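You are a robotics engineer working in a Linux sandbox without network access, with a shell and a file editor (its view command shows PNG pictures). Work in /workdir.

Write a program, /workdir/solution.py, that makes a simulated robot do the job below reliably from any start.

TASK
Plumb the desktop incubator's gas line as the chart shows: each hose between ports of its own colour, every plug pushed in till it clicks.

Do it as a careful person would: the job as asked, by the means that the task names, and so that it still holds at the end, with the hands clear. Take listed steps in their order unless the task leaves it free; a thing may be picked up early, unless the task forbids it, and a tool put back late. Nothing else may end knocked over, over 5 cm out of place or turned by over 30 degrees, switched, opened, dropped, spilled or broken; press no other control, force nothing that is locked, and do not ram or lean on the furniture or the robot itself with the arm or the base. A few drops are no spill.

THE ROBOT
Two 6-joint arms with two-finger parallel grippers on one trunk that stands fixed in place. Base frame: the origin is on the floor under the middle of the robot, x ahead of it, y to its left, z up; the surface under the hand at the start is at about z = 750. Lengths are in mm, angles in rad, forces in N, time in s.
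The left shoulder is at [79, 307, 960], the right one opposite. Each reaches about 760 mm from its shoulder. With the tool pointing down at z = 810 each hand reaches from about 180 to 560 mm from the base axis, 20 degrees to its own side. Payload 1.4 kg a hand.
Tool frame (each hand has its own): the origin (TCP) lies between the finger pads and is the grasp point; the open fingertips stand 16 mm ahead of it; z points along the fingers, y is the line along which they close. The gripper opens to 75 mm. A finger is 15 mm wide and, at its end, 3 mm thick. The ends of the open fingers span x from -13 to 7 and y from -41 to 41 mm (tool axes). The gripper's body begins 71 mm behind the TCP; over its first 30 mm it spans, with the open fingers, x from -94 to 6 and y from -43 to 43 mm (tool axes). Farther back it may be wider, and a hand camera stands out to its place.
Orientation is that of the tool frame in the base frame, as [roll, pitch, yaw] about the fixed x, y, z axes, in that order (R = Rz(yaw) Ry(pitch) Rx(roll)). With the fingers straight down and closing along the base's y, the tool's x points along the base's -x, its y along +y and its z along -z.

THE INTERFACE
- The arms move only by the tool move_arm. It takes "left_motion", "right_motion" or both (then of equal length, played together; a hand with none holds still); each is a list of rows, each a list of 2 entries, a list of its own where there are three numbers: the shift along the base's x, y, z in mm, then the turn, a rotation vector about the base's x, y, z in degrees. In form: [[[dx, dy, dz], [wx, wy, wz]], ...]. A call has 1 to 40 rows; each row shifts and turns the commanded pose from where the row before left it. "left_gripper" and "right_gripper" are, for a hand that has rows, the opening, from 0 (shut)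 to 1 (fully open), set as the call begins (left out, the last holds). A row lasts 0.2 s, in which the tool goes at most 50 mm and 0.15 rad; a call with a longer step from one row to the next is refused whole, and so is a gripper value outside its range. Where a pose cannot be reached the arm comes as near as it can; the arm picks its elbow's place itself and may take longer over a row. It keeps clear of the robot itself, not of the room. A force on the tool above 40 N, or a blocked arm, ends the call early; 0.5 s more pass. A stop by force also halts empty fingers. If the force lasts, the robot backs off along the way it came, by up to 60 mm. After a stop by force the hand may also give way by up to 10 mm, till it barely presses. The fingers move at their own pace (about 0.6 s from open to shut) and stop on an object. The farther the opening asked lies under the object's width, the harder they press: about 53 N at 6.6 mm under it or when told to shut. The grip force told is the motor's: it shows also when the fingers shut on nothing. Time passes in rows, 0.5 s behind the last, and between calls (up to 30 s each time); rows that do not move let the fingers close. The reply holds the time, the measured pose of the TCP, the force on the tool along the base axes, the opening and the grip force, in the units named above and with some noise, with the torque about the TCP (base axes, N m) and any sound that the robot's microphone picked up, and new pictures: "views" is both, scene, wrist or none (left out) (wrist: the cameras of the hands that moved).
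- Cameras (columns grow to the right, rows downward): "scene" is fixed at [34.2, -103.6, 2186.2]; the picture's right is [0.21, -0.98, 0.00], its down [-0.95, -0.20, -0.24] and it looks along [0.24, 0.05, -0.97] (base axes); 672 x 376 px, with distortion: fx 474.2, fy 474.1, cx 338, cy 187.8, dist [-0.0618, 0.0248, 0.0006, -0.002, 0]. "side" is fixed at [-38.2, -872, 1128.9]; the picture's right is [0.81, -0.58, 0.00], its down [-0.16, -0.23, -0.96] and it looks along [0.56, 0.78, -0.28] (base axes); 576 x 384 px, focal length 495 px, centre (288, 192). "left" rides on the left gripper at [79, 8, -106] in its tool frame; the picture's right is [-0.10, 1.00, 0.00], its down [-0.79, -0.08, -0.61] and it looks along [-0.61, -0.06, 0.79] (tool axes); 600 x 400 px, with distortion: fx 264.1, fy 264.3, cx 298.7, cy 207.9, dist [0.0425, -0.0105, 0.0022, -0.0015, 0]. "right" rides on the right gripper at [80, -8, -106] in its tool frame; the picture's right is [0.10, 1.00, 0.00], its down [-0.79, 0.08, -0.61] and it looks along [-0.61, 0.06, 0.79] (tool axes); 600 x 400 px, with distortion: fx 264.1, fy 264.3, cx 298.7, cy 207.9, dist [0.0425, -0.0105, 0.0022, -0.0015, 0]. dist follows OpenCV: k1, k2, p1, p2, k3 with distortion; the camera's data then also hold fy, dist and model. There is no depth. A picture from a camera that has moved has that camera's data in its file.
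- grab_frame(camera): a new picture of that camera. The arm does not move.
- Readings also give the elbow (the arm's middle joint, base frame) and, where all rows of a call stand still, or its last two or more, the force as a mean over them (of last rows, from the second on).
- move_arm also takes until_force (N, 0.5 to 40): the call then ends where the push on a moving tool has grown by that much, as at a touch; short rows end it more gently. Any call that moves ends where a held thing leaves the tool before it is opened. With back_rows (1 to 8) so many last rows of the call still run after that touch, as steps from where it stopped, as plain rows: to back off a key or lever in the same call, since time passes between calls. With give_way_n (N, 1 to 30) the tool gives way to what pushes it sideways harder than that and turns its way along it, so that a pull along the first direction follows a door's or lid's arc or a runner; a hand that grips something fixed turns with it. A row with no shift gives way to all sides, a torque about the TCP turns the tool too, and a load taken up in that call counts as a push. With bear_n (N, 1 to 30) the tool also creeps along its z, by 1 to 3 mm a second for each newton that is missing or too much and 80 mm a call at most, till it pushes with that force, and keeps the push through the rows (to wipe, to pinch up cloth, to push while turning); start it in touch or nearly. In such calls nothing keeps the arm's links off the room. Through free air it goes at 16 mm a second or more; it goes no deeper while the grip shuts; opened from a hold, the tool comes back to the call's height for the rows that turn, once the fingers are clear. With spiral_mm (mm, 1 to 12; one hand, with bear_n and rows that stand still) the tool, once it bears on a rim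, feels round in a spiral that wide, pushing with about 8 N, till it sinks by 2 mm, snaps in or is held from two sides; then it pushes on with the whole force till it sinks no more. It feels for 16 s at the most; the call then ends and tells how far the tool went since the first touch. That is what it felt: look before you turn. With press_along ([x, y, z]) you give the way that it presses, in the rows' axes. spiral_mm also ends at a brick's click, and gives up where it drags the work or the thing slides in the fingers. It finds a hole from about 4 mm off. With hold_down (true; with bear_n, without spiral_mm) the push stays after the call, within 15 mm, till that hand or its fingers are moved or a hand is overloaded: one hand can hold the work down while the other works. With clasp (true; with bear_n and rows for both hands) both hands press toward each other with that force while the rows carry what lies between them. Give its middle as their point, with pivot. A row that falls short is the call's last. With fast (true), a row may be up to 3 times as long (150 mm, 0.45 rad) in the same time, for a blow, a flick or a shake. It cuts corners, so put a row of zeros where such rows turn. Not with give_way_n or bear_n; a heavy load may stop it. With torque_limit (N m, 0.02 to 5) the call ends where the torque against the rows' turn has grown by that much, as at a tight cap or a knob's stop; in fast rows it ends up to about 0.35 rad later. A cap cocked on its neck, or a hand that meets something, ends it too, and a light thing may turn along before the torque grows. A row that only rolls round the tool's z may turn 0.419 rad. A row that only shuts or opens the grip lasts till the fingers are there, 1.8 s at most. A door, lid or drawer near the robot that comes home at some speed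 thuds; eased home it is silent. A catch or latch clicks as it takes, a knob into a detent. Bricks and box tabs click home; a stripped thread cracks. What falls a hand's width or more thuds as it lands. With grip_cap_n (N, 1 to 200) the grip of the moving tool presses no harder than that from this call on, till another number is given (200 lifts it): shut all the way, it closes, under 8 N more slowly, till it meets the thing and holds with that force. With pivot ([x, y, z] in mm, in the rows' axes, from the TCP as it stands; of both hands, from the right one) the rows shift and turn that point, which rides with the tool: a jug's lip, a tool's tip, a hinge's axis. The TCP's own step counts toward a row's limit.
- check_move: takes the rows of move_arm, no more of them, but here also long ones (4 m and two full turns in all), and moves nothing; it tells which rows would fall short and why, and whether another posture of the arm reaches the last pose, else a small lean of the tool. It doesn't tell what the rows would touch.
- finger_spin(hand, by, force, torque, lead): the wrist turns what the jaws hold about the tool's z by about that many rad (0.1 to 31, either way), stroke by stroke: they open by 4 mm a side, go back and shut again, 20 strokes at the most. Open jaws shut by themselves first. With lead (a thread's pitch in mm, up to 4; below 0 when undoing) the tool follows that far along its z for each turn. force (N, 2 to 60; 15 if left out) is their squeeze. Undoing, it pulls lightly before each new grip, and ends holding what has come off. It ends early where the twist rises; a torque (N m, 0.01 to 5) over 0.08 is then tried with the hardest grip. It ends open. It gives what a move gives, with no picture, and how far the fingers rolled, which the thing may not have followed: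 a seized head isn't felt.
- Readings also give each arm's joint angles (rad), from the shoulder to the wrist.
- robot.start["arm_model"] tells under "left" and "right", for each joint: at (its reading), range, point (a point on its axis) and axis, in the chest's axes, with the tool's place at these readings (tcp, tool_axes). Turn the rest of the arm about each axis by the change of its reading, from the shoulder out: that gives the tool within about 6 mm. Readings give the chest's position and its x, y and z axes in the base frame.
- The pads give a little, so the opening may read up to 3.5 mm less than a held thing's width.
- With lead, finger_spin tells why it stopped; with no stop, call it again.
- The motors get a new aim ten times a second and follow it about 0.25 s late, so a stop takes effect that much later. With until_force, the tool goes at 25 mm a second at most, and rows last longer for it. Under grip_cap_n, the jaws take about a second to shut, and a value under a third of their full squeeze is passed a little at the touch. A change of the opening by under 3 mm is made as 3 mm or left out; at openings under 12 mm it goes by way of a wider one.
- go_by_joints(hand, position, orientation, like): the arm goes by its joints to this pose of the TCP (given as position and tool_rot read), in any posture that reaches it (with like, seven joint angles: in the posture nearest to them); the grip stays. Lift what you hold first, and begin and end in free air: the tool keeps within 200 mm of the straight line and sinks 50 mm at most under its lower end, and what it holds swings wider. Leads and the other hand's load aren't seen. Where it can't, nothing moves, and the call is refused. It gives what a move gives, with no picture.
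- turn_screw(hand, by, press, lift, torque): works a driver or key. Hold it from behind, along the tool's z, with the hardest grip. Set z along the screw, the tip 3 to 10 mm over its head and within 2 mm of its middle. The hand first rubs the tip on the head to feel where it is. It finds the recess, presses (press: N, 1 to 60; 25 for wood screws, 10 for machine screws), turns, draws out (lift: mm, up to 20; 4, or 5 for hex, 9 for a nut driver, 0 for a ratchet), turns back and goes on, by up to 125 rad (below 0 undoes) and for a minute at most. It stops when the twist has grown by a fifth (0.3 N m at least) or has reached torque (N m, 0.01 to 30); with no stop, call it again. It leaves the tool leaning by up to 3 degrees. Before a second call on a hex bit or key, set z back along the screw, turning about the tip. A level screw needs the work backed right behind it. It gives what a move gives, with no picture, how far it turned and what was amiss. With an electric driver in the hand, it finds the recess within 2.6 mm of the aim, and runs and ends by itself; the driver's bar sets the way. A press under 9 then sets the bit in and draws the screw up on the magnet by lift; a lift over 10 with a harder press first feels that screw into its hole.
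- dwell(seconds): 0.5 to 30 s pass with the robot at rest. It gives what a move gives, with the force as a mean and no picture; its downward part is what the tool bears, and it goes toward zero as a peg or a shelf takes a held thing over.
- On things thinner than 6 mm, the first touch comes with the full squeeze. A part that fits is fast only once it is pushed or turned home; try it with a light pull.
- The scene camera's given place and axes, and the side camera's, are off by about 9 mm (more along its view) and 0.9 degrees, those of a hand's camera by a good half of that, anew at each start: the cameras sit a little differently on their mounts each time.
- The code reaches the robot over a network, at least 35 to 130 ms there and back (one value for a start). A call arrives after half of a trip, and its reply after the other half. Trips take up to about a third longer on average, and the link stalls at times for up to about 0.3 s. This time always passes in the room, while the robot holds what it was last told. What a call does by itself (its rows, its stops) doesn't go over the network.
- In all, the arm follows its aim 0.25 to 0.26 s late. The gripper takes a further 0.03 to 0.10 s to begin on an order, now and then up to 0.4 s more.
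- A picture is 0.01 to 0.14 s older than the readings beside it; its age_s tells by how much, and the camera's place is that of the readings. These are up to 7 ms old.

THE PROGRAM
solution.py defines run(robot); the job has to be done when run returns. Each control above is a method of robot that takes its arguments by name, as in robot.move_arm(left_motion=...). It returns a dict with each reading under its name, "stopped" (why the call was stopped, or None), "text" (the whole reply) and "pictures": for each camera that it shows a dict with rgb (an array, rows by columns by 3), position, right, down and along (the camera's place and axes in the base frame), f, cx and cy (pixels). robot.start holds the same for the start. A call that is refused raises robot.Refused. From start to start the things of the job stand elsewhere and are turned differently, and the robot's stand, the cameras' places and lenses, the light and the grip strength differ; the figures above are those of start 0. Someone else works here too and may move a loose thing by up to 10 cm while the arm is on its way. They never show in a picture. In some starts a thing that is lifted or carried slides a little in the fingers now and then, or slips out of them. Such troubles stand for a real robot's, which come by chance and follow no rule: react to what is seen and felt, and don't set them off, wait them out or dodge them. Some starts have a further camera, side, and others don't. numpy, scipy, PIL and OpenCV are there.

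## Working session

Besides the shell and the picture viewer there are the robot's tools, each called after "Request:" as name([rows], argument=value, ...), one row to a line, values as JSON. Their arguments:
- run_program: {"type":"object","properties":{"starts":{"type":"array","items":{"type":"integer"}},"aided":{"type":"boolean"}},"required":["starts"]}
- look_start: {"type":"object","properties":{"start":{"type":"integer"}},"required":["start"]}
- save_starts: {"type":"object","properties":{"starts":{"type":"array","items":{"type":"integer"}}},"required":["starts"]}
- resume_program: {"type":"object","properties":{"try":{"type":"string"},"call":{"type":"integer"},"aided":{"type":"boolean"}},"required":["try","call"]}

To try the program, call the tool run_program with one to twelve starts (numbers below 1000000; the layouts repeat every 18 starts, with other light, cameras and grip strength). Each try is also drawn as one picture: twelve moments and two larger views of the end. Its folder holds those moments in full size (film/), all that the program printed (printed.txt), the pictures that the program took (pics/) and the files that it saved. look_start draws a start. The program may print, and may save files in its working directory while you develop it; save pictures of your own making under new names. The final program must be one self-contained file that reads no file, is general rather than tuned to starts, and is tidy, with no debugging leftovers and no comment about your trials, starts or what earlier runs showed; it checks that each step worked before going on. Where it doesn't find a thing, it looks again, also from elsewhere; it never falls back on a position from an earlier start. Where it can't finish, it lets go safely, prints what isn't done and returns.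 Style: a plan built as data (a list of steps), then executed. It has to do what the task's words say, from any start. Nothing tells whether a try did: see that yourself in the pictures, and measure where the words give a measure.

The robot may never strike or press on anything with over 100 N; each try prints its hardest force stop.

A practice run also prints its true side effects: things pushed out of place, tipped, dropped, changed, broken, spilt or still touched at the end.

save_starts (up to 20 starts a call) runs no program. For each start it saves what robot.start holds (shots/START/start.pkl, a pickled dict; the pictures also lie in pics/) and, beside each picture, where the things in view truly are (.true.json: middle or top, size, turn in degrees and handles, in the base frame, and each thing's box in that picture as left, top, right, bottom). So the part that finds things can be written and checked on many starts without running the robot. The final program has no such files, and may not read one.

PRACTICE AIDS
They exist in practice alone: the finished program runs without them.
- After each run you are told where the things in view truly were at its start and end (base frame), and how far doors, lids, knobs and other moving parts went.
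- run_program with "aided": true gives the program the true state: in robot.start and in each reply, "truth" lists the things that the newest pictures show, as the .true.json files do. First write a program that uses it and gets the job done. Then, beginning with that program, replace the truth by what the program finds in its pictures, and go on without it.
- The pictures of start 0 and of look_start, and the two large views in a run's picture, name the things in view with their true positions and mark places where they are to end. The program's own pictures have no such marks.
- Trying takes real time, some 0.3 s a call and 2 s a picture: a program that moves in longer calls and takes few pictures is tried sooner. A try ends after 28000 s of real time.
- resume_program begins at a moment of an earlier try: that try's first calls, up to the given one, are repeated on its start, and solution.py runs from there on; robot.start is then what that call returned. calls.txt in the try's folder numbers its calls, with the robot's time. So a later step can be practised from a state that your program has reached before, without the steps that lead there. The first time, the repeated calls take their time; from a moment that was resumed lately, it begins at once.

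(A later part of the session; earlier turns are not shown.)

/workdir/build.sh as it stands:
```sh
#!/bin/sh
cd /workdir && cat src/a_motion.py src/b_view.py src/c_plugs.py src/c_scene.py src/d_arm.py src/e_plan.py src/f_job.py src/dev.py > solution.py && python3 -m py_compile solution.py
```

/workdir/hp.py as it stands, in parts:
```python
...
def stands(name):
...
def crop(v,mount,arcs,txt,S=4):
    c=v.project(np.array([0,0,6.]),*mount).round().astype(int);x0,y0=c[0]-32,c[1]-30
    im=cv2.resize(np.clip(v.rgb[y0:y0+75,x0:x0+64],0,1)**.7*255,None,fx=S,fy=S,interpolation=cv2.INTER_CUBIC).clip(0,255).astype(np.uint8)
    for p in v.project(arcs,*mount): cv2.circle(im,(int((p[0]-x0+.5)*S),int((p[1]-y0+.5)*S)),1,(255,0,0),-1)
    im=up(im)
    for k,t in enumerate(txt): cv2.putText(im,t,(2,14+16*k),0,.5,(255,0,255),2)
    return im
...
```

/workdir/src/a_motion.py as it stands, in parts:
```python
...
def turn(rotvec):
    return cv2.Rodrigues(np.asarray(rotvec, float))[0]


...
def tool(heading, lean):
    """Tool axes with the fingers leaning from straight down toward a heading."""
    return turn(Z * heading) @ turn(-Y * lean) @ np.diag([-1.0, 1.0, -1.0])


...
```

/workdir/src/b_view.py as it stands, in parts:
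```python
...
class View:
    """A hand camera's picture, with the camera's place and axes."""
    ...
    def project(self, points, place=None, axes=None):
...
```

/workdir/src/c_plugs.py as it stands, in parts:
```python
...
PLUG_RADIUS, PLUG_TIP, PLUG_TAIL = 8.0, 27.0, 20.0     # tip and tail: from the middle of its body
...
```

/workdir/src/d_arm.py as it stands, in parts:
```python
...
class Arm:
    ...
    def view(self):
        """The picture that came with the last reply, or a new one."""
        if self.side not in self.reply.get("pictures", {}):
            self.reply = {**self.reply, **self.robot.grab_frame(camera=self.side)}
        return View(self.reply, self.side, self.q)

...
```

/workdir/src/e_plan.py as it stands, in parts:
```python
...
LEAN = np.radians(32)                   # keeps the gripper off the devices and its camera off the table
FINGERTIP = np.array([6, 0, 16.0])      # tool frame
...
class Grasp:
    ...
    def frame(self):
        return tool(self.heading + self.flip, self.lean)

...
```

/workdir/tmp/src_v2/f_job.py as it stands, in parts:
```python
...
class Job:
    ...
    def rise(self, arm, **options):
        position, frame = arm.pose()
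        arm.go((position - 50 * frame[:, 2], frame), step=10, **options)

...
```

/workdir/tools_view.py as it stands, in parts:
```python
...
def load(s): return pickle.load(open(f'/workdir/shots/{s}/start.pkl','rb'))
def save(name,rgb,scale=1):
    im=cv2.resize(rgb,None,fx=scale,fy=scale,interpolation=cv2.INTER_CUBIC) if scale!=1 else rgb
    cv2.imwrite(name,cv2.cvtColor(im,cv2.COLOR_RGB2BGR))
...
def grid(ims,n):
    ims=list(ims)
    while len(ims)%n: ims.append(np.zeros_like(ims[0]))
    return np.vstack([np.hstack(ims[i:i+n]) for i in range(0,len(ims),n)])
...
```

View /workdir/tmp/a.png

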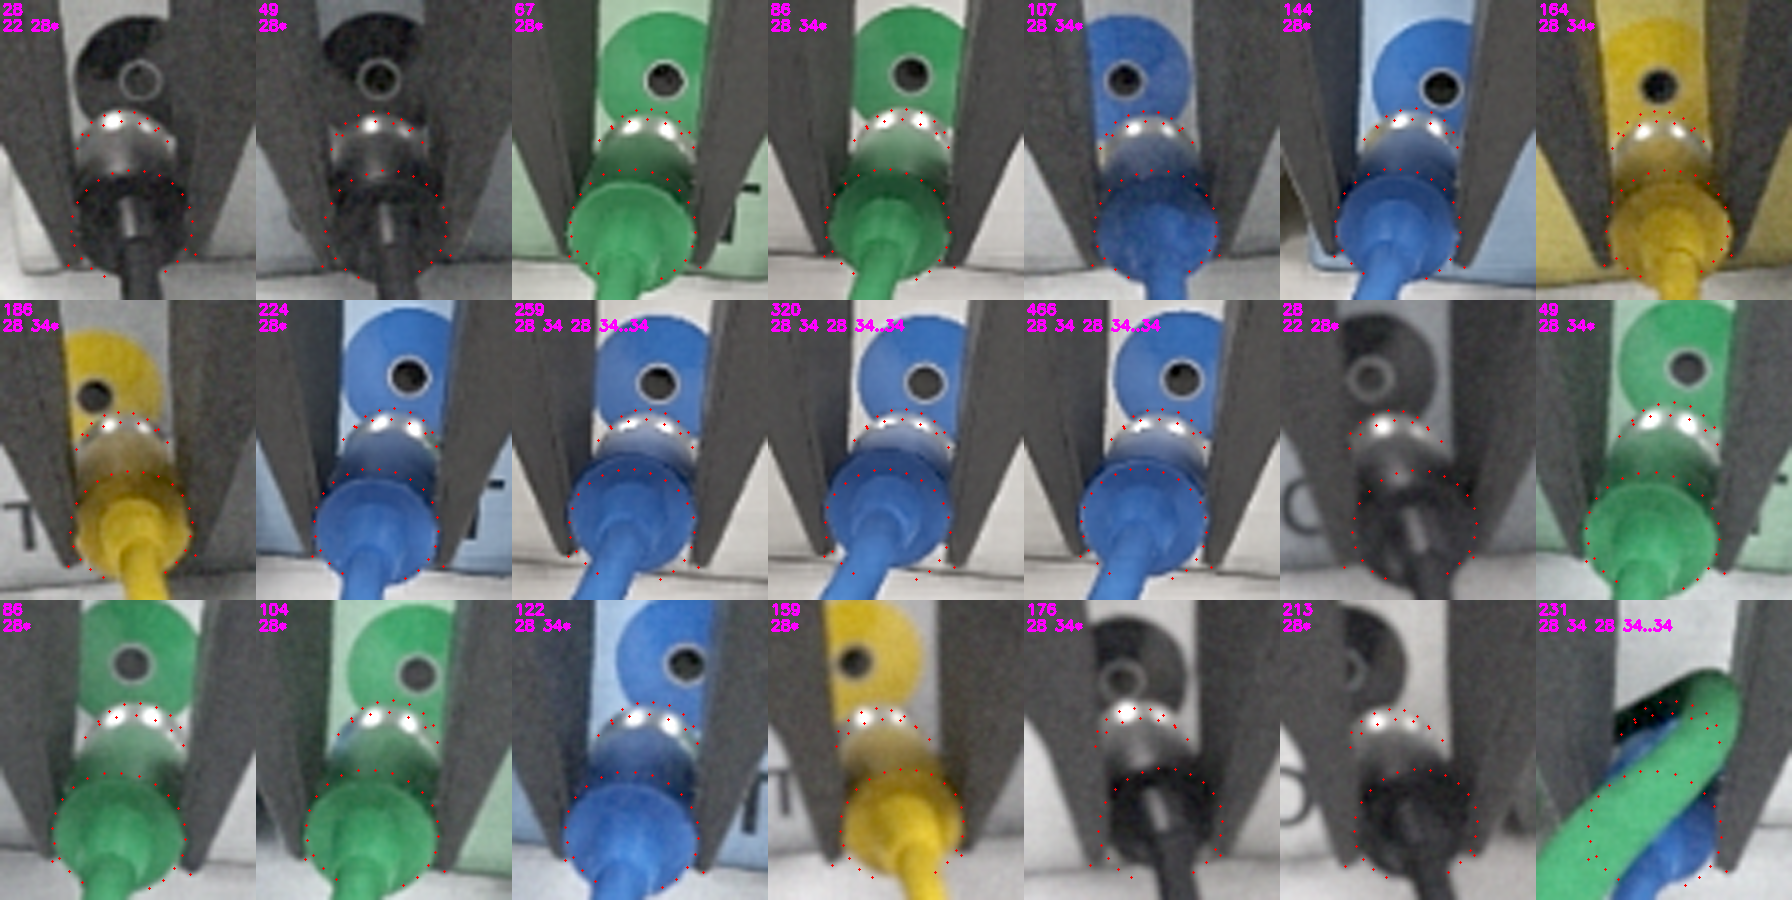

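View /workdir/tmp/b.png

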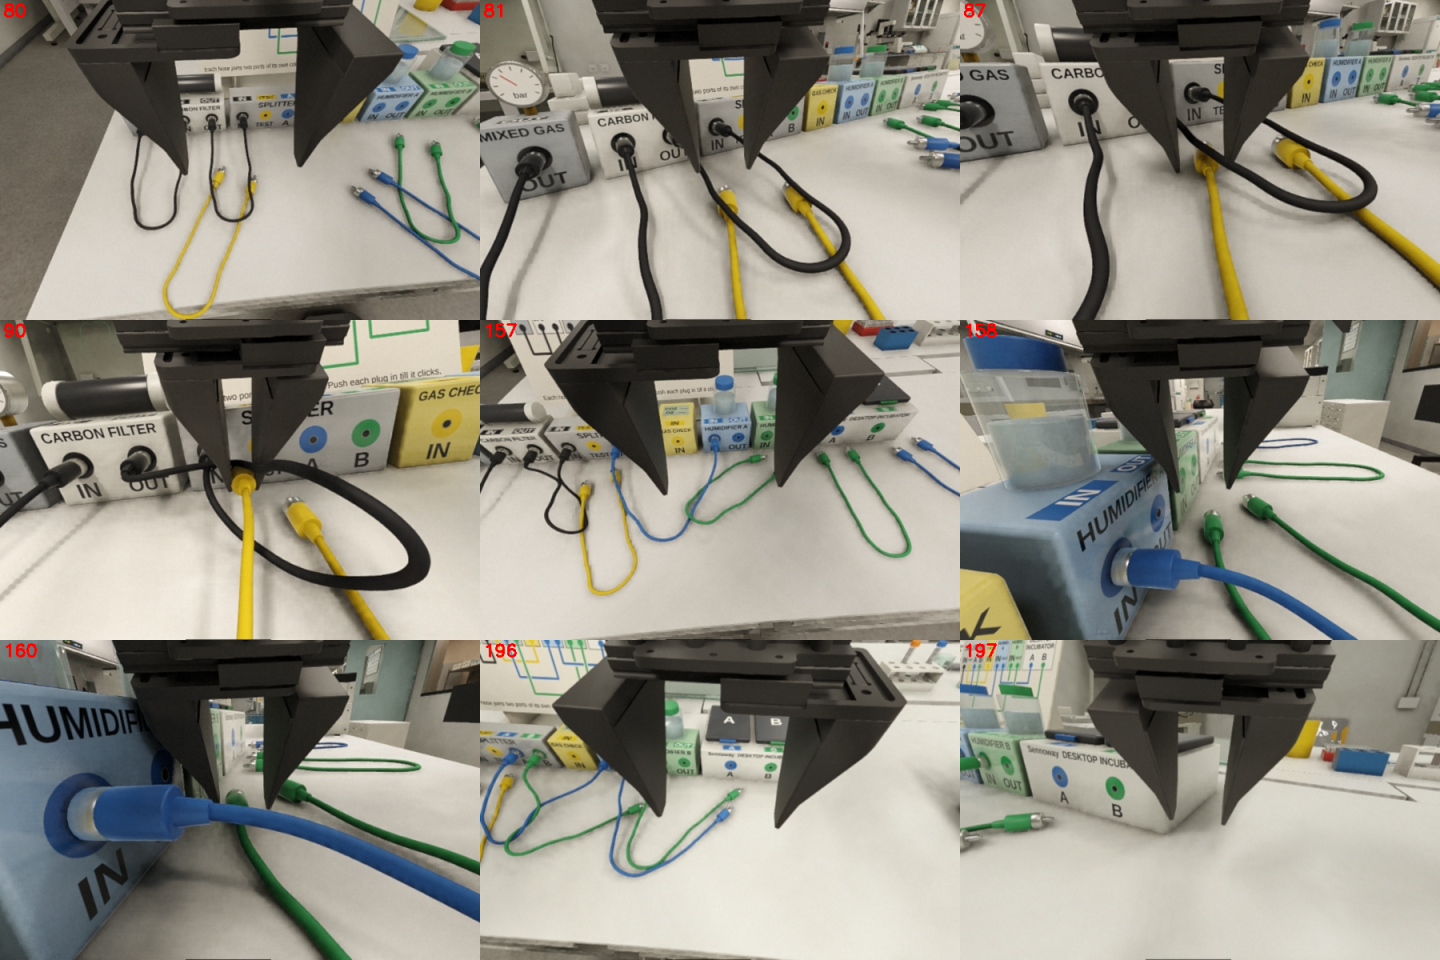

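```bash
cd /workdir && sed -i '1s/.*/from hp import */' hp2.py && sed -i '2s/.*/from sc import */' hp.py && python3 hp2.py
```

```text
7_start1 28 rear 0.2 front 0.2 tilt 0 | 1.45 0.58 22 28* ['[6.2 1.  1.7]']
7_start1 49 rear 7.5 front -1.0 tilt -17 | 1.37 0.43 28* ['[7.5 1.6 2.1]']
7_start1 67 rear -1.5 front -1.2 tilt 1 | 1.49 0.46 28* ['[ 9.6 -0.1  1.3]']
7_start1 86 rear -0.8 front -0.2 tilt 1 | 1.21 0.39 28 34* ['[10.4  1.3  3.3]']
7_start1 107 rear -1.2 front -1.0 tilt 1 | 1.22 0.37 28 34* ['[10.3  1.3  3.4]']
7_start1 144 rear -2.0 front -0.2 tilt 4 | 1.27 0.26 28* ['[4.8 1.3 1.5]']
7_start1 164 rear -1.5 front -1.8 tilt -1 | 1.28 0.34 28 34* ['[10.5  2.5  3.7]']
7_start1 186 rear 0.5 front -1.0 tilt -3 | 1.45 0.25 28 34* ['[10.1  1.2  3.7]']
7_start1 224 rear -1.0 front -1.0 tilt 0 | 1.48 0.44 28* ['[8.9 0.3 1.5]']
7_start1 259 rear -1.0 front -1.0 tilt 0 | 1.26 0.34 28 34 28 34..34 ['[ 9.7 -0.   5.3]']
7_start1 320 rear -0.8 front -0.8 tilt 0 | 1.24 0.27 28 34 28 34..34 ['[7.7 0.1 6.2]']
7_start1 466 rear -0.8 front -1.0 tilt -1 | 1.25 0.32 28 34 28 34..34 ['[9.  0.4 4.4]']
5_start5 28 rear -1.5 front -0.5 tilt 2 | 1.37 0.44 22 28* ['[ 9.4 -1.4  1. ]']
5_start5 49 rear -1.0 front -1.0 tilt 0 | 1.58 0.46 28 34* ['[11.6 -0.9  3.2]']
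5_start5 86 rear -0.2 front -0.2 tilt 0 | 1.27 0.50 28* ['[ 9.7 -0.4  0.6]']
5_start5 104 rear -1.2 front -1.2 tilt 0 | 1.48 0.39 28* ['[ 9.  -0.   1.1]']
5_start5 122 rear -1.0 front -1.2 tilt -1 | 1.65 0.33 28 34* ['[10.7 -1.5  3.4]']
5_start5 159 rear 0.5 front 0.2 tilt -1 | 1.31 0.27 28* ['[ 6.9 -1.9  0.5]']
5_start5 176 rear 1.2 front 1.2 tilt 0 | 1.40 0.53 28 34* ['[ 7.6 -1.   3.3]']
5_start5 213 rear 0.2 front 0.5 tilt 1 | 1.48 0.34 28* ['[ 4.8 -0.1  0.6]']
5_start5 231 rear -0.8 front -4.0 tilt -7 | 1.15 0.29 28 34 28 34..34 ['[-1.7 21.6  9.7]']
5_start5 308 rear 5.5 front -8.0 tilt -28 | 1.52 0.16 28 34 28* ['[-7.7 -0.1  9.1]']
5_start5 364 rear -1.2 front 0.0 tilt 3 | 1.15 0.20 28* ['[3.8 0.4 0.2]']
5_start5 444 rear -1.0 front -0.8 tilt 1 | 1.51 0.38 28* ['[ 7.4 -1.1  1. ]']
5_start7 27 rear 0.0 front 0.2 tilt 1 | 1.41 0.57 22 28 34* ['[ 3.6 -0.4  1. ]']
5_start7 49 rear -2.8 front -1.2 tilt 3 | 1.52 0.40 28* ['[11.8  1.2  1.2]']
5_start7 66 rear 1.8 front 0.5 tilt -3 | 1.32 0.22 28 34* ['[ 6.8 -1.1  2.4]']
5_start7 101 rear 0.0 front 0.2 tilt 1 | 1.18 0.27 28* ['[ 6.5 -0.6  1.3]']
5_start7 118 rear 0.0 front 0.0 tilt 0 | 1.47 0.25 28 34* ['[10.4 -0.8  2.6]']
5_start7 139 rear 0.2 front 0.5 tilt 1 | 1.37 0.32 28* ['[8.1 0.6 1.3]']
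5_start7 157 rear -0.8 front -0.5 tilt 1 | 1.63 0.23 28 34* ['[10.7 -1.   2.2]']
5_start7 193 rear 0.0 front 6.0 tilt 12 | 1.54 0.17 28* ['[ 8.  -0.9  1.1]']
5_start7 238 rear 0.5 front 0.8 tilt 1 | 1.27 0.29 28* ['[7.6 0.9 1.1]']
5_start7 255 rear -0.2 front 0.2 tilt 1 | 1.40 0.48 28 34* ['[10.6 -1.2  3.8]']
5_start0 28 rear 0.2 front 1.5 tilt 3 | 1.21 0.17 22 28 34* ['[ 2.7 -0.2  0.6]']
5_start0 49 rear 1.5 front 1.0 tilt -1 | 1.56 0.52 28 34* ['[ 7.1 -0.2  2. ]']
5_start0 71 rear 1.8 front 0.8 tilt -2 | 1.27 0.41 28 34 28 34..28* ['[ 5.3 -0.3  1.6]']
5_start0 102 rear 0.0 front 0.0 tilt 0 | 1.42 0.41 28* ['[7.2 0.1 0.8]']
5_start0 120 rear -0.2 front -0.8 tilt -1 | 1.51 0.38 28* ['[ 7.1 -0.9  1.6]']
5_start3 27 rear 0.8 front 0.8 tilt 0 | 1.53 0.61 22 28 34* ['[1.3 0.2 0.6]']
5_start3 50 rear 0.5 front 0.2 tilt -1 | 1.30 0.48 28* ['[ 6.2 -1.3  0.9]']
5_start3 68 rear 1.2 front 0.5 tilt -2 | 1.41 0.29 28 34* ['[9.5 1.9 2. ]']
5_start3 92 rear 0.0 front -0.5 tilt -1 | 1.36 0.23 28 34* ['[7.6 1.1 2.7]']
3_start3 23 rear 1.0 front 0.8 tilt -1 | 1.40 0.38 21 28* ['[3.2 0.8 0.3]']
3_start3 35 rear 1.5 front 1.2 tilt -1 | 1.51 0.53 28 34* ['[ 5.9 -1.6  3.6]']
3_start3 52 rear 1.5 front 1.2 tilt -1 | 1.38 0.60 34* ['[ 2.3 -0.9  2.6]']
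3_start3 67 rear 3.2 front 1.8 tilt -3 | 1.62 0.61 34 34 34* ['[-3.8 -0.5  3.7]']
3_start3 92 rear 2.5 front 1.2 tilt -3 | 1.21 0.29 34* ['[6.6 1.2 1.9]']
3_start3 108 rear 2.2 front 1.0 tilt -3 | 1.32 0.44 34* ['[6.1 0.9 1.4]']
3_start3 121 rear 1.2 front 0.5 tilt -2 | 1.02 0.53 34* ['[7.  1.5 1.1]']
3_start3 138 rear -6.5 front -4.8 tilt 4 | 1.35 0.37 34 34 34 34..34 ['[7.7 1.8 2.1]']
3_start3 183 rear 1.2 front 0.8 tilt -1 | 1.34 0.38 34* ['[ 5.9 -1.1  2.2]']
3_start3 198 rear 0.5 front 0.2 tilt -1 | 1.21 0.55 34* ['[ 7.4 -2.   3.3]']
3_start3 216 rear -1.0 front 0.0 tilt 2 | 1.13 0.56 34* ['[-4.1  1.3  3.5]']
3_start7 27 rear 3.2 front 2.2 tilt -2 | 1.71 0.33 21 28* ['[8.3 0.2 0.8]']
3_start7 43 rear 4.2 front 3.2 tilt -2 | 1.70 0.56 28 34* ['[ 1.9 -0.6  2.9]']
3_start7 57 rear 2.5 front 1.8 tilt -2 | 1.83 0.71 34* ['[ 4.  -0.3  3.6]']
3_start7 72 rear 4.5 front 3.0 tilt -3 | 1.74 0.66 34* ['[ 2.1 -2.5  3.5]']
3_start7 90 rear 0.0 front -4.5 tilt -9 | 1.59 0.25 34 34 34 34..34 ['[-2.4 27.7 13.9]']
3_start7 134 rear -0.2 front -0.2 tilt 0 | 1.36 0.24 34* ['[7.4 1.4 2.6]']
3_start7 149 rear 2.2 front 1.5 tilt -2 | 1.20 0.41 34* ['[8.4 1.4 1.7]']
3_start7 163 rear -3.8 front -4.0 tilt -1 | 1.54 0.28 34* ['[10.8  0.4  6.4]']
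3_start7 178 rear 2.5 front 1.2 tilt -3 | 1.54 0.20 34* ['[ 7.5 -0.7  2. ]']
3_start7 191 rear 1.8 front 0.5 tilt -3 | 1.14 0.32 34* ['[ 8.1 -1.   2.5]']
3_start0 27 rear 0.2 front 0.8 tilt 1 | 1.39 0.45 21 28* ['[ 6.2 -0.7  0.2]']
3_start0 39 rear 1.2 front 1.0 tilt -1 | 1.54 0.38 28 34* ['[5.9 0.6 3. ]']
3_start0 56 rear -1.5 front -0.8 tilt 2 | 1.42 0.51 34* ['[7.1 0.9 4.2]']
3_start0 86 rear 0.5 front -0.5 tilt -2 | 1.09 0.37 34* ['[6.8 1.5 1.3]']
3_start0 99 rear 0.0 front -0.5 tilt -1 | 1.48 0.28 34* ['[ 7.4 -0.7  2.3]']
3_start0 114 rear 2.5 front 1.8 tilt -2 | 1.45 0.40 34* ['[ 6.4 -1.4  1.5]']
3_start0 129 rear -0.2 front -0.5 tilt -1 | 1.26 0.24 34* ['[ 6.9 -0.2  2.2]']
3_start0 142 rear 2.0 front 0.5 tilt -3 | 1.14 0.31 34* ['[ 7.7 -0.7  1.8]']
3_start0 157 rear 0.5 front -0.2 tilt -2 | 1.15 0.40 34* ['[7.1 0.9 2.3]']
```

View /workdir/tmp/a.png

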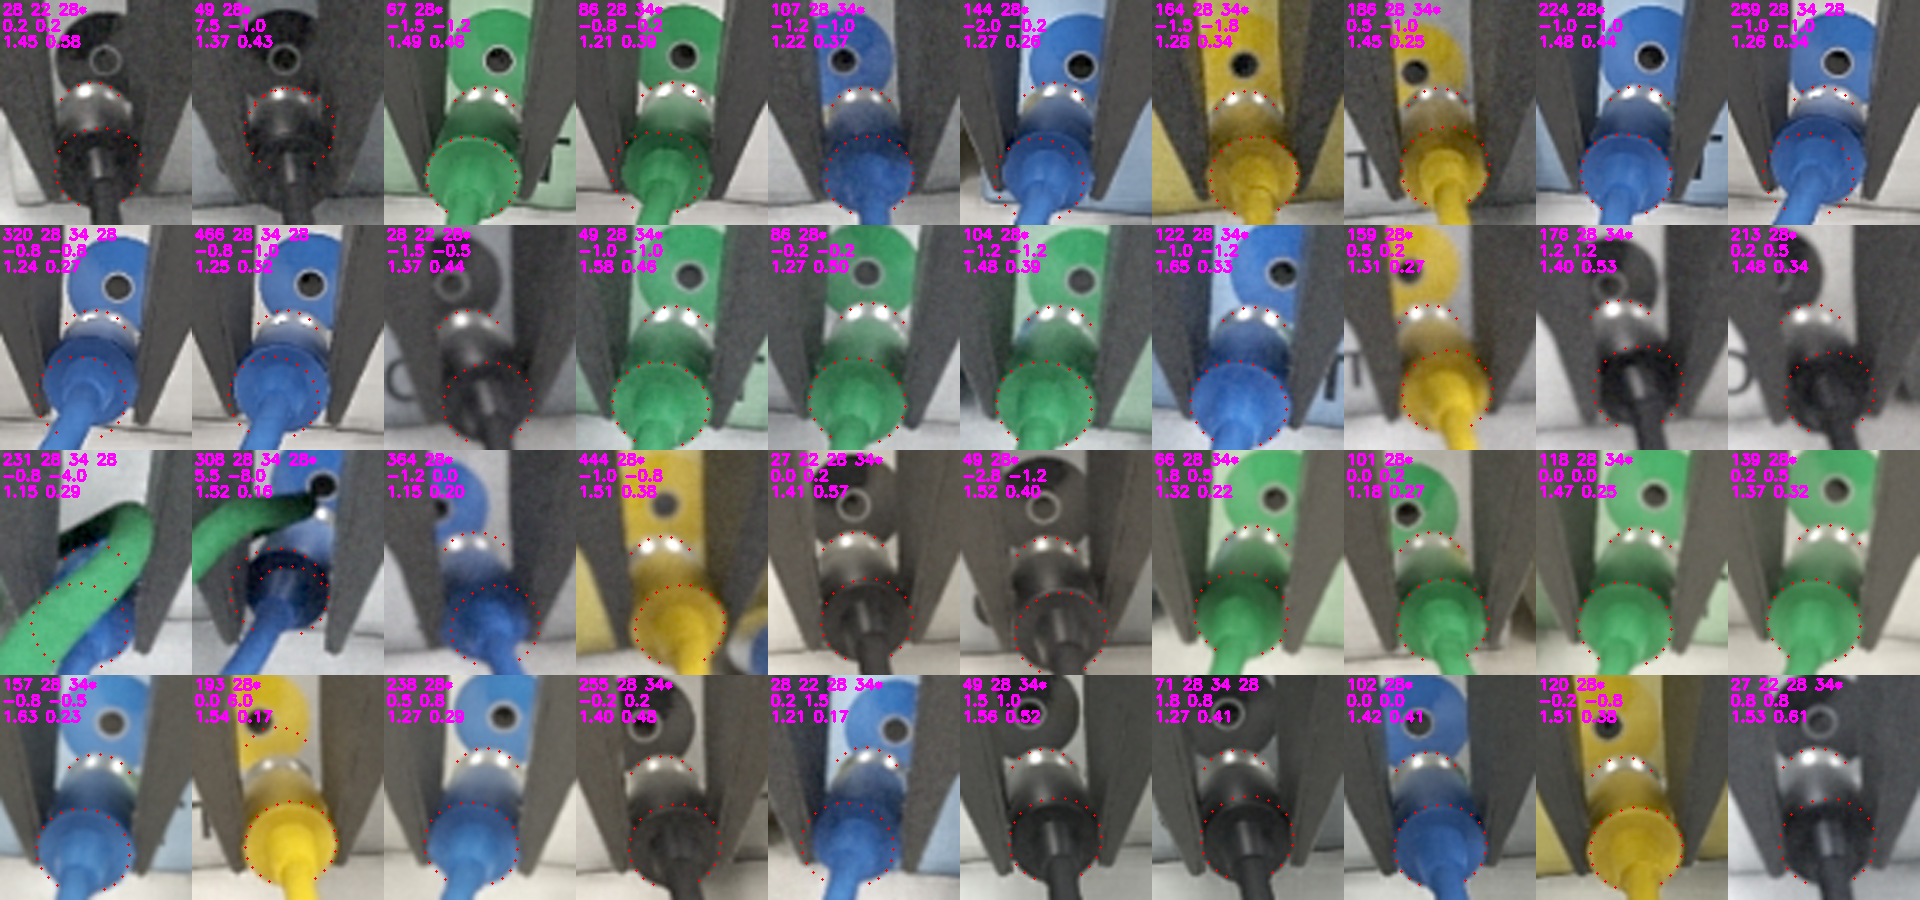

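```bash
cd /workdir && cat > hp2.py <<'E'
from hp import *
D=[]
for n,i,d,m,p,z in pickle.load(open('tmp/stands.pkl','rb')):
    v=View.__new__(View);v.__dict__=d;D.append((n,i,v,m,p,z))
f=tool(0,LEAN);a,u=f.T@X,f.T@Z;M=FINGERTIP+8*u+1.5*a
def fit(view,mount):
    image=np.sqrt(np.maximum(view.rgb,0));rise=np.arange(-8,8.1,.25)
    def rim(middle,radius,angles):
        points=middle+rise[:,None,None]*u+radius*(np.outer(np.cos(angles),u)+np.outer(np.sin(angles),Y))
        return cv2.remap(image,view.project(points,*mount).astype(np.float32),None,cv2.INTER_LINEAR)
    own=np.median(rim(M-10*a,2.5,np.arange(6.))[24:40].reshape(-1,3),0)
    best=None
    for aside in np.arange(-1.5,1.6,.5):
        angles=np.r_[np.linspace(-1,1,9),np.linspace(1.9,2.7,7),-np.linspace(1.9,2.7,7)]
        inside,outside=(rim(M-10*a+aside*Y,r,angles) for r in (7,8.4))
        odd=np.linalg.norm(inside/inside.sum(2,keepdims=True)-own/own.sum(),axis=2)/.07,np.log(inside.sum(2)/own.sum()+1e-3)/.45
        rear=(np.tanh(np.linalg.norm(inside-outside,axis=2)/.2)*np.exp(-(odd[0]**2+odd[1]**2)/2)).mean(1)
        inside,outside=(rim(M+18*a+aside*Y,r,np.linspace(-.8,.8,11)).min(2) for r in (6.2,7.8))
        front=np.tanh((inside-outside)/.2).mean(1)
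        total=2*rear[:,None]+front-((rise[:,None]-rise)/10)**2-(rise/16)**2-(aside/5)**2
        k=np.unravel_index(total.argmax(),total.shape)
        if best is None or total.max()>best[0]: best=total.max(),rise[k[0]],rise[k[1]],rear[k[0]],front[k[1]],aside
    return best
ims=[]
for n,i,v,mo,p,z in D:
    t,r,fr,s,fs,aside=fit(v,mo)
    arc=lambda s,r,A,h:M+s*a+h*u+aside*Y+r*(np.outer(np.cos(A),u)+np.outer(np.sin(A),Y))
    arcs=np.vstack([arc(-10,7.7,np.linspace(-2.6,2.6,21),r),arc(18,7,np.linspace(-1,1,7),fr)])
    ims.append(crop(v,mo,arcs,[f'{i} {p[:9]}',f'{r:.1f} {fr:.1f}',f'{s:.2f} {fs:.2f}'],S=3))
    if abs(fr-r)>1.4 or t<1.1 or '..' in p or abs(fr)>2.5: print(n[2:],i,f'rear {r:.1f} front {fr:.1f} tilt {np.degrees((fr-r)/28):.0f} | {t:.2f} {s:.2f} {fs:.2f} {aside}',p,z[-1:])
save('tmp/a.png',grid(ims[:40],10));save('tmp/b.png',grid(ims[40:],10))
E
python3 hp2.py
```

```text
7_start1 259 rear 2.0 front -0.5 tilt -5 | 2.17 0.66 0.92 0.0 28 34 28 34..34 ['[ 9.7 -0.   5.3]']
7_start1 320 rear 2.8 front -0.2 tilt -6 | 2.05 0.65 0.84 0.0 28 34 28 34..34 ['[7.7 0.1 6.2]']
7_start1 466 rear 1.2 front -0.8 tilt -4 | 2.09 0.66 0.82 0.0 28 34 28 34..34 ['[9.  0.4 4.4]']
5_start5 231 rear -0.2 front -3.0 tilt -6 | 0.99 0.31 0.49 0.5 28 34 28 34..34 ['[-1.7 21.6  9.7]']
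5_start5 308 rear 7.2 front 4.8 tilt -5 | 0.91 0.35 0.36 -0.5 28 34 28* ['[-7.7 -0.1  9.1]']
5_start0 71 rear 1.0 front 1.0 tilt 0 | 1.96 0.64 0.70 0.5 28 34 28 34..28* ['[ 5.3 -0.3  1.6]']
3_start3 67 rear 3.2 front 1.8 tilt -3 | 2.36 0.74 0.92 0.0 34 34 34* ['[-3.8 -0.5  3.7]']
3_start3 138 rear -6.2 front -4.8 tilt 3 | 1.86 0.58 0.84 -1.0 34 34 34 34..34 ['[7.7 1.8 2.1]']
3_start7 43 rear 4.0 front 3.2 tilt -2 | 2.36 0.76 0.90 0.5 28 34* ['[ 1.9 -0.6  2.9]']
3_start7 72 rear 4.2 front 2.8 tilt -3 | 2.24 0.70 0.90 0.5 34* ['[ 2.1 -2.5  3.5]']
3_start7 90 rear 0.2 front -4.0 tilt -9 | 1.48 0.62 0.49 0.5 34 34 34 34..34 ['[-2.4 27.7 13.9]']
3_start7 163 rear -3.5 front -3.5 tilt 0 | 2.04 0.70 0.68 0.0 34* ['[10.8  0.4  6.4]']
```

View /workdir/tmp/b.png

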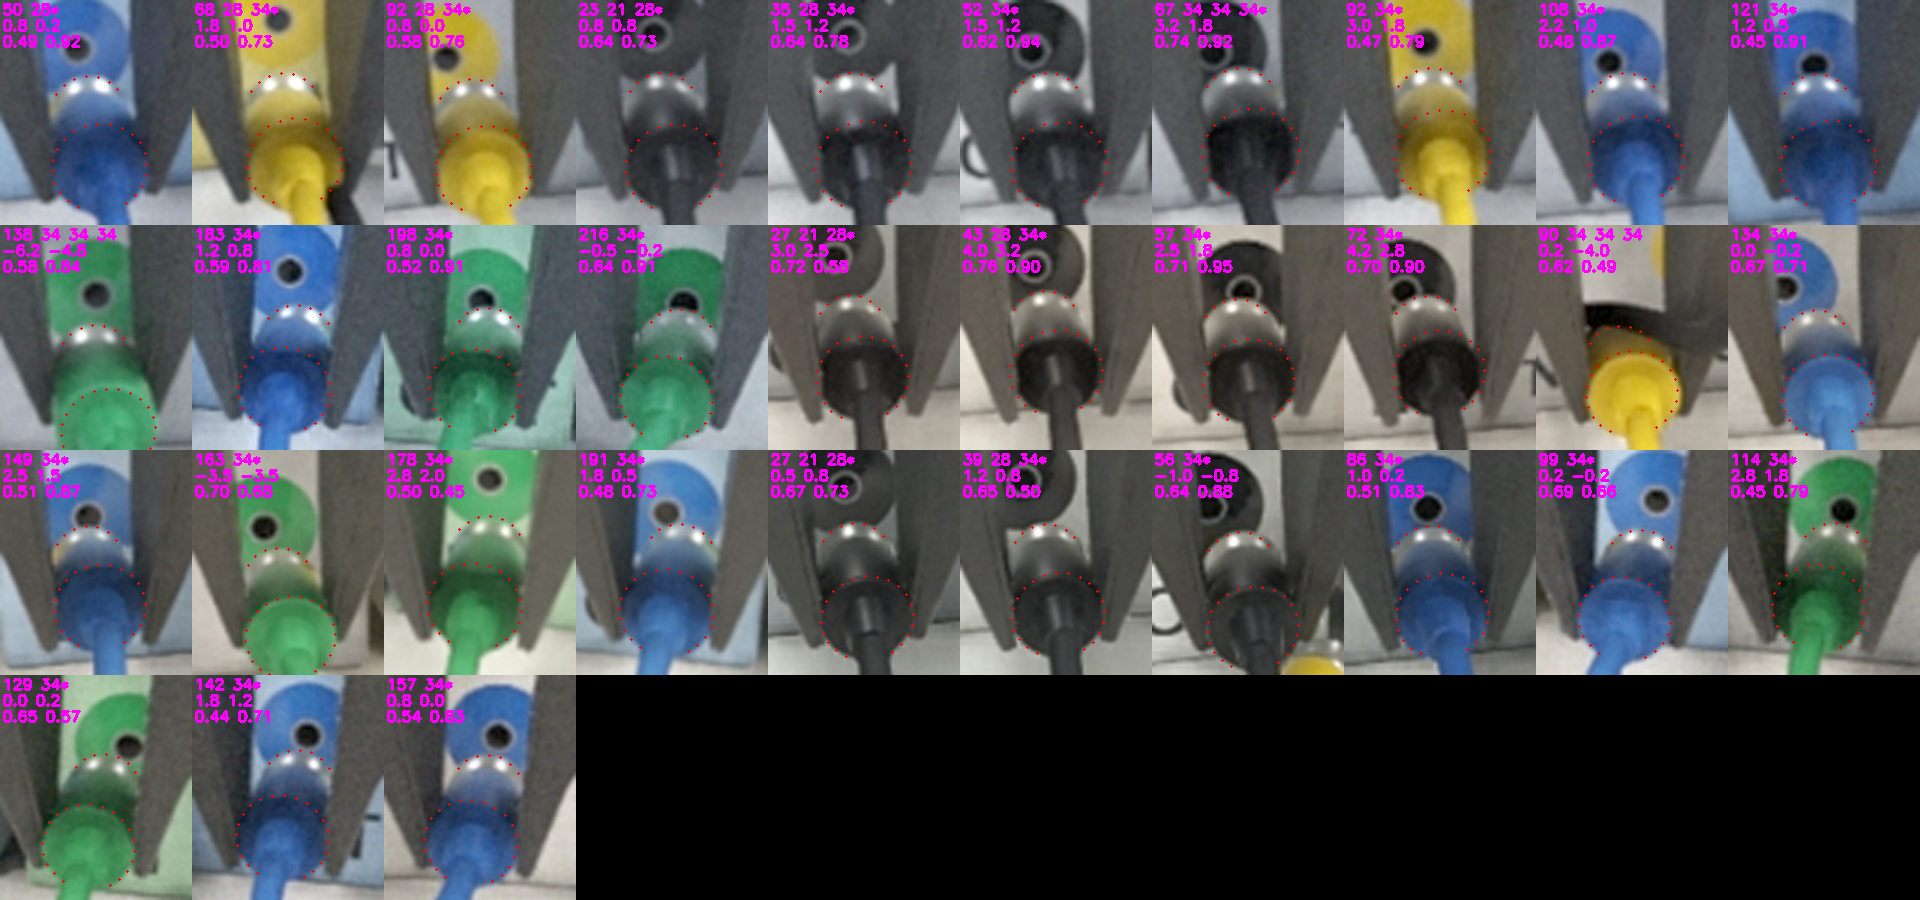

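```bash
cd /workdir && awk -F'[][]' '$2>=64 && $2<=90' runs/015_start0/notes.txt | grep -v pair | cut -c1-130; grep -A12 "\[67\]  stand" runs/013_start3/notes.txt | cut -c1-60,130-
```

```text
[65]    options [('gas OUT', 0.0, 0.0), ('splitter A', 0.4, 0.0), ('gas check IN', 1.0, 0.0), ('splitter TEST', 1.4, 0.0), ('incub
[65] TAKE black left [429.2 391.2] 33  lean 32 gap 31.0 cost 0.0 t 167.5
[67]   pre [-2.  -1.7  0. ] 0 0.82
[68]   down [-4.7  0.8 -0. ]
[69]   down [-1.6  0.8 -0.2]
[70]   gap 14.8
[70] SEAT gas OUT
[71]   stand 3 14.8
[72]   land 0 0 [-0.7  0.2 -1. ]
[73]   push 28 None False [ 2.4  1.7 -0.8]
[74]   push 34 None True [ 5.3 -0.3  1.6]
[75]   land -3.5 0 [ 4.  -0.1  2.6]
[76]   land -3.5 0 [ 3.9 -0.1  2.7]
[77]   land -3.5 0 [ 3.7 -0.3  2.4]
[78]   land -3.5 0 [ 3.6 -0.2  2.4]
[79]   push 28 None True [ 4.1 -0.4  0. ]
[80]   push 34 None True [ 8.1 -1.   2.5]
[81]   land 3.5 0 [ 6.2  0.2 -3.2]
[82]   land 3.5 0 [ 6.   0.1 -3.1]
[83]   land 3.5 0 [ 5.8 -0.1 -2.9]
[84]   land 3.5 0 [ 5.6  0.2 -2.6]
[85]   push 28 snap True [ 7.8 -0.4  1.3]
[67]  stand 5 [ 3.1  0.4  1.5  2.2 -4.  -2.6] 14.3
[68]   land 0 0 [-7.4 -0.6  0.9]
[69] STOP stopped in row 8 (left hand): the arm was blocked;
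[69]   push 34 None stopped in row 8 (left hand): the arm wa]
[70]   land 3.5 0 [-4.8 -0.8 -2.1]
[71]   land 3.5 0 [-4.9 -0.8 -2. ]
[72]   land 3.5 0 [-5.1 -0.8 -2.1]
[73]   land 3.5 0 [-5.2 -0.5 -2. ]
[74] STOP stopped in row 8 (left hand): the arm was blocked;
[74]   push 34 None stopped in row 8 (left hand): the arm wa]
[75]   land -3.5 0 [-5.2 -0.8  4.7]
[76]   land -3.5 0 [-5.3 -0.7  4.2]
[77]   land -3.5 0 [-5.1 -0.5  3.3]
```

```bash
cd /workdir && cat >> src/c_plugs.py <<'E'


def held_plug(view, mount, middle, axis):
    """Where the plug between the fingers is seen to be, near a guess: its tip, its axis and how well it shows.

    Found from the outlines of its rear face and of its bright collar; all in the tool frame.
    """
    image, up = np.sqrt(np.maximum(view.rgb, 0)), np.cross(axis, Y)
    shift, aside, rise = np.meshgrid(np.arange(-12, 13, 2.0), np.arange(-1.5, 1.6, 0.5), np.arange(-9, 9.1, 0.4), indexing="ij")
    centres = middle + np.stack([shift, aside, rise], -1).reshape(-1, 1, 3) @ np.array([axis, Y, up])

    def rim(at, radius, angles):
        points = centres + at * axis + radius * (np.outer(np.cos(angles), up) + np.outer(np.sin(angles), Y))
        pixels = view.project(points, *mount).astype(np.float32)
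        return cv2.remap(image, pixels, None, cv2.INTER_LINEAR).reshape(*shift.shape, -1, 3) + 1e-3

    own = np.median(rim(-10, 2.5, np.arange(6.0))[(abs(shift) < 1) & (abs(rise) < 2)].reshape(-1, 3), 0)
    low = np.linspace(1.9, 2.7, 7)
    inside, outside = (rim(-10, radius, np.r_[np.linspace(-1, 1, 9), low, -low]) for radius in (7, 8.4))
    level = inside.sum(-1, keepdims=True)
    odd = (((inside / level - own / own.sum()) / 0.07) ** 2).sum(-1) + (np.log(level[..., 0] / own.sum()) / 0.45) ** 2
    rear = (np.tanh(np.linalg.norm(inside - outside, axis=-1) / 0.2) * np.exp(-odd / 2)).mean(-1)
    inside, outside = (rim(18, radius, np.linspace(-0.8, 0.8, 11)).min(-1) for radius in (6.2, 7.8))
    front = np.tanh((inside - outside) / 0.2).mean(-1) - (shift / 20) ** 2 - (aside / 5) ** 2 - (rise / 8) ** 2
    total = 2 * rear[..., None] + front[..., None, :] - ((rise[0, 0, :, None] - rise[0, 0]) / 12) ** 2
    *cell, at_rear, at_front = np.unravel_index(total.argmax(), total.shape)
    axis = turn(Y * np.arctan2(rise[0, 0, at_rear] - rise[0, 0, at_front], 28)) @ axis
    collar = centres.reshape(*shift.shape, 3)[(*cell, at_front)] + 18 * np.cross(Y, up)
    return collar + (PLUG_TIP - 18) * axis, axis, total.max()
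E
./build.sh; cat > hp3.py <<'E'
from hp import *
f=tool(0,LEAN);a,u=f.T@X,f.T@Z;M=FINGERTIP+8*u+1.5*a
print(np.cross(a,Y),u,np.cross(Y,u),a,f.T@Y)
for n,i,d,m,p,z in pickle.load(open('tmp/stands.pkl','rb')):
    v=View.__new__(View);v.__dict__=d;t=time.time()
    tip,ax,s=held_plug(v,m,M,a);e=f@(tip-M-27*a);tilt=np.degrees(np.arcsin((f@ax)[2]))
    if abs(tilt)>2 or s<1.6 or '..' in p or np.abs(e).max()>3: print(n[2:],i,e,f'tilt {tilt:.0f} | {s:.2f}',p[:12],z[-1:],round(time.time()-t,2))
E
python3 hp3.py
```

```text
[-0.5  0.  -0.8] [-0.5  0.  -0.8] [-0.8  0.   0.5] [-0.8  0.   0.5] [0. 1. 0.]
7_start1 186 [ 4.  -0.5 -1.9] tilt -1 | 1.57 28 34* ['[10.1  1.2  3.7]'] 0.04
7_start1 259 [-2.1  0.  -1.2] tilt -7 | 2.25 28 34 28 34. ['[ 9.7 -0.   5.3]'] 0.03
7_start1 320 [-0.   0.  -1.1] tilt -6 | 2.07 28 34 28 34. ['[7.7 0.1 6.2]'] 0.03
7_start1 466 [-2.  0. -1.] tilt -5 | 2.14 28 34 28 34. ['[9.  0.4 4.4]'] 0.03
5_start5 159 [ 4.  -0.5 -0.6] tilt 0 | 1.72 28* ['[ 6.9 -1.9  0.5]'] 0.03
5_start5 231 [-4.1  0.  -2.5] tilt -7 | 0.98 28 34 28 34. ['[-1.7 21.6  9.7]'] 0.04
5_start5 308 [8.  0.  1.9] tilt -2 | 0.90 28 34 28* ['[-7.7 -0.1  9.1]'] 0.04
5_start7 27 [ 4.  -0.5 -0.6] tilt 2 | 2.21 22 28 34* ['[ 3.6 -0.4  1. ]'] 0.04
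5_start7 66 [ 2.   0.  -0.1] tilt -2 | 1.52 28 34* ['[ 6.8 -1.1  2.4]'] 0.04
5_start7 193 [ 4.   0.  -0.9] tilt 1 | 1.94 28* ['[ 8.  -0.9  1.1]'] 0.04
5_start0 71 [4.  0.  0.1] tilt 2 | 2.01 28 34 28 34. ['[ 5.3 -0.3  1.6]'] 0.04
3_start3 35 [ 4.   0.  -0.1] tilt 1 | 2.07 28 34* ['[ 5.9 -1.6  3.6]'] 0.04
3_start3 67 [2.  0.  0.6] tilt -2 | 2.36 34 34 34* ['[-3.8 -0.5  3.7]'] 0.04
3_start3 92 [ 4.  -0.5 -0.1] tilt -2 | 1.76 34* ['[6.6 1.2 1.9]'] 0.04
3_start3 138 [-8.  -0.5 -1.5] tilt -1 | 1.83 34 34 34 34. ['[7.7 1.8 2.1]'] 0.04
3_start7 27 [4. 0. 1.] tilt 0 | 1.96 21 28* ['[8.3 0.2 0.8]'] 0.04
3_start7 90 [-2.1  0.5 -4.9] tilt -10 | 1.39 34 34 34 34. ['[-2.4 27.7 13.9]'] 0.04
3_start7 163 [ 0.   0.  -3.4] tilt 0 | 1.97 34* ['[10.8  0.4  6.4]'] 0.04
3_start7 178 [4.  0.5 0.6] tilt 0 | 1.47 34* ['[ 7.5 -0.7  2. ]'] 0.04
3_start0 142 [ 4.   0.  -0.2] tilt 0 | 1.60 34* ['[ 7.7 -0.7  1.8]'] 0.04
```

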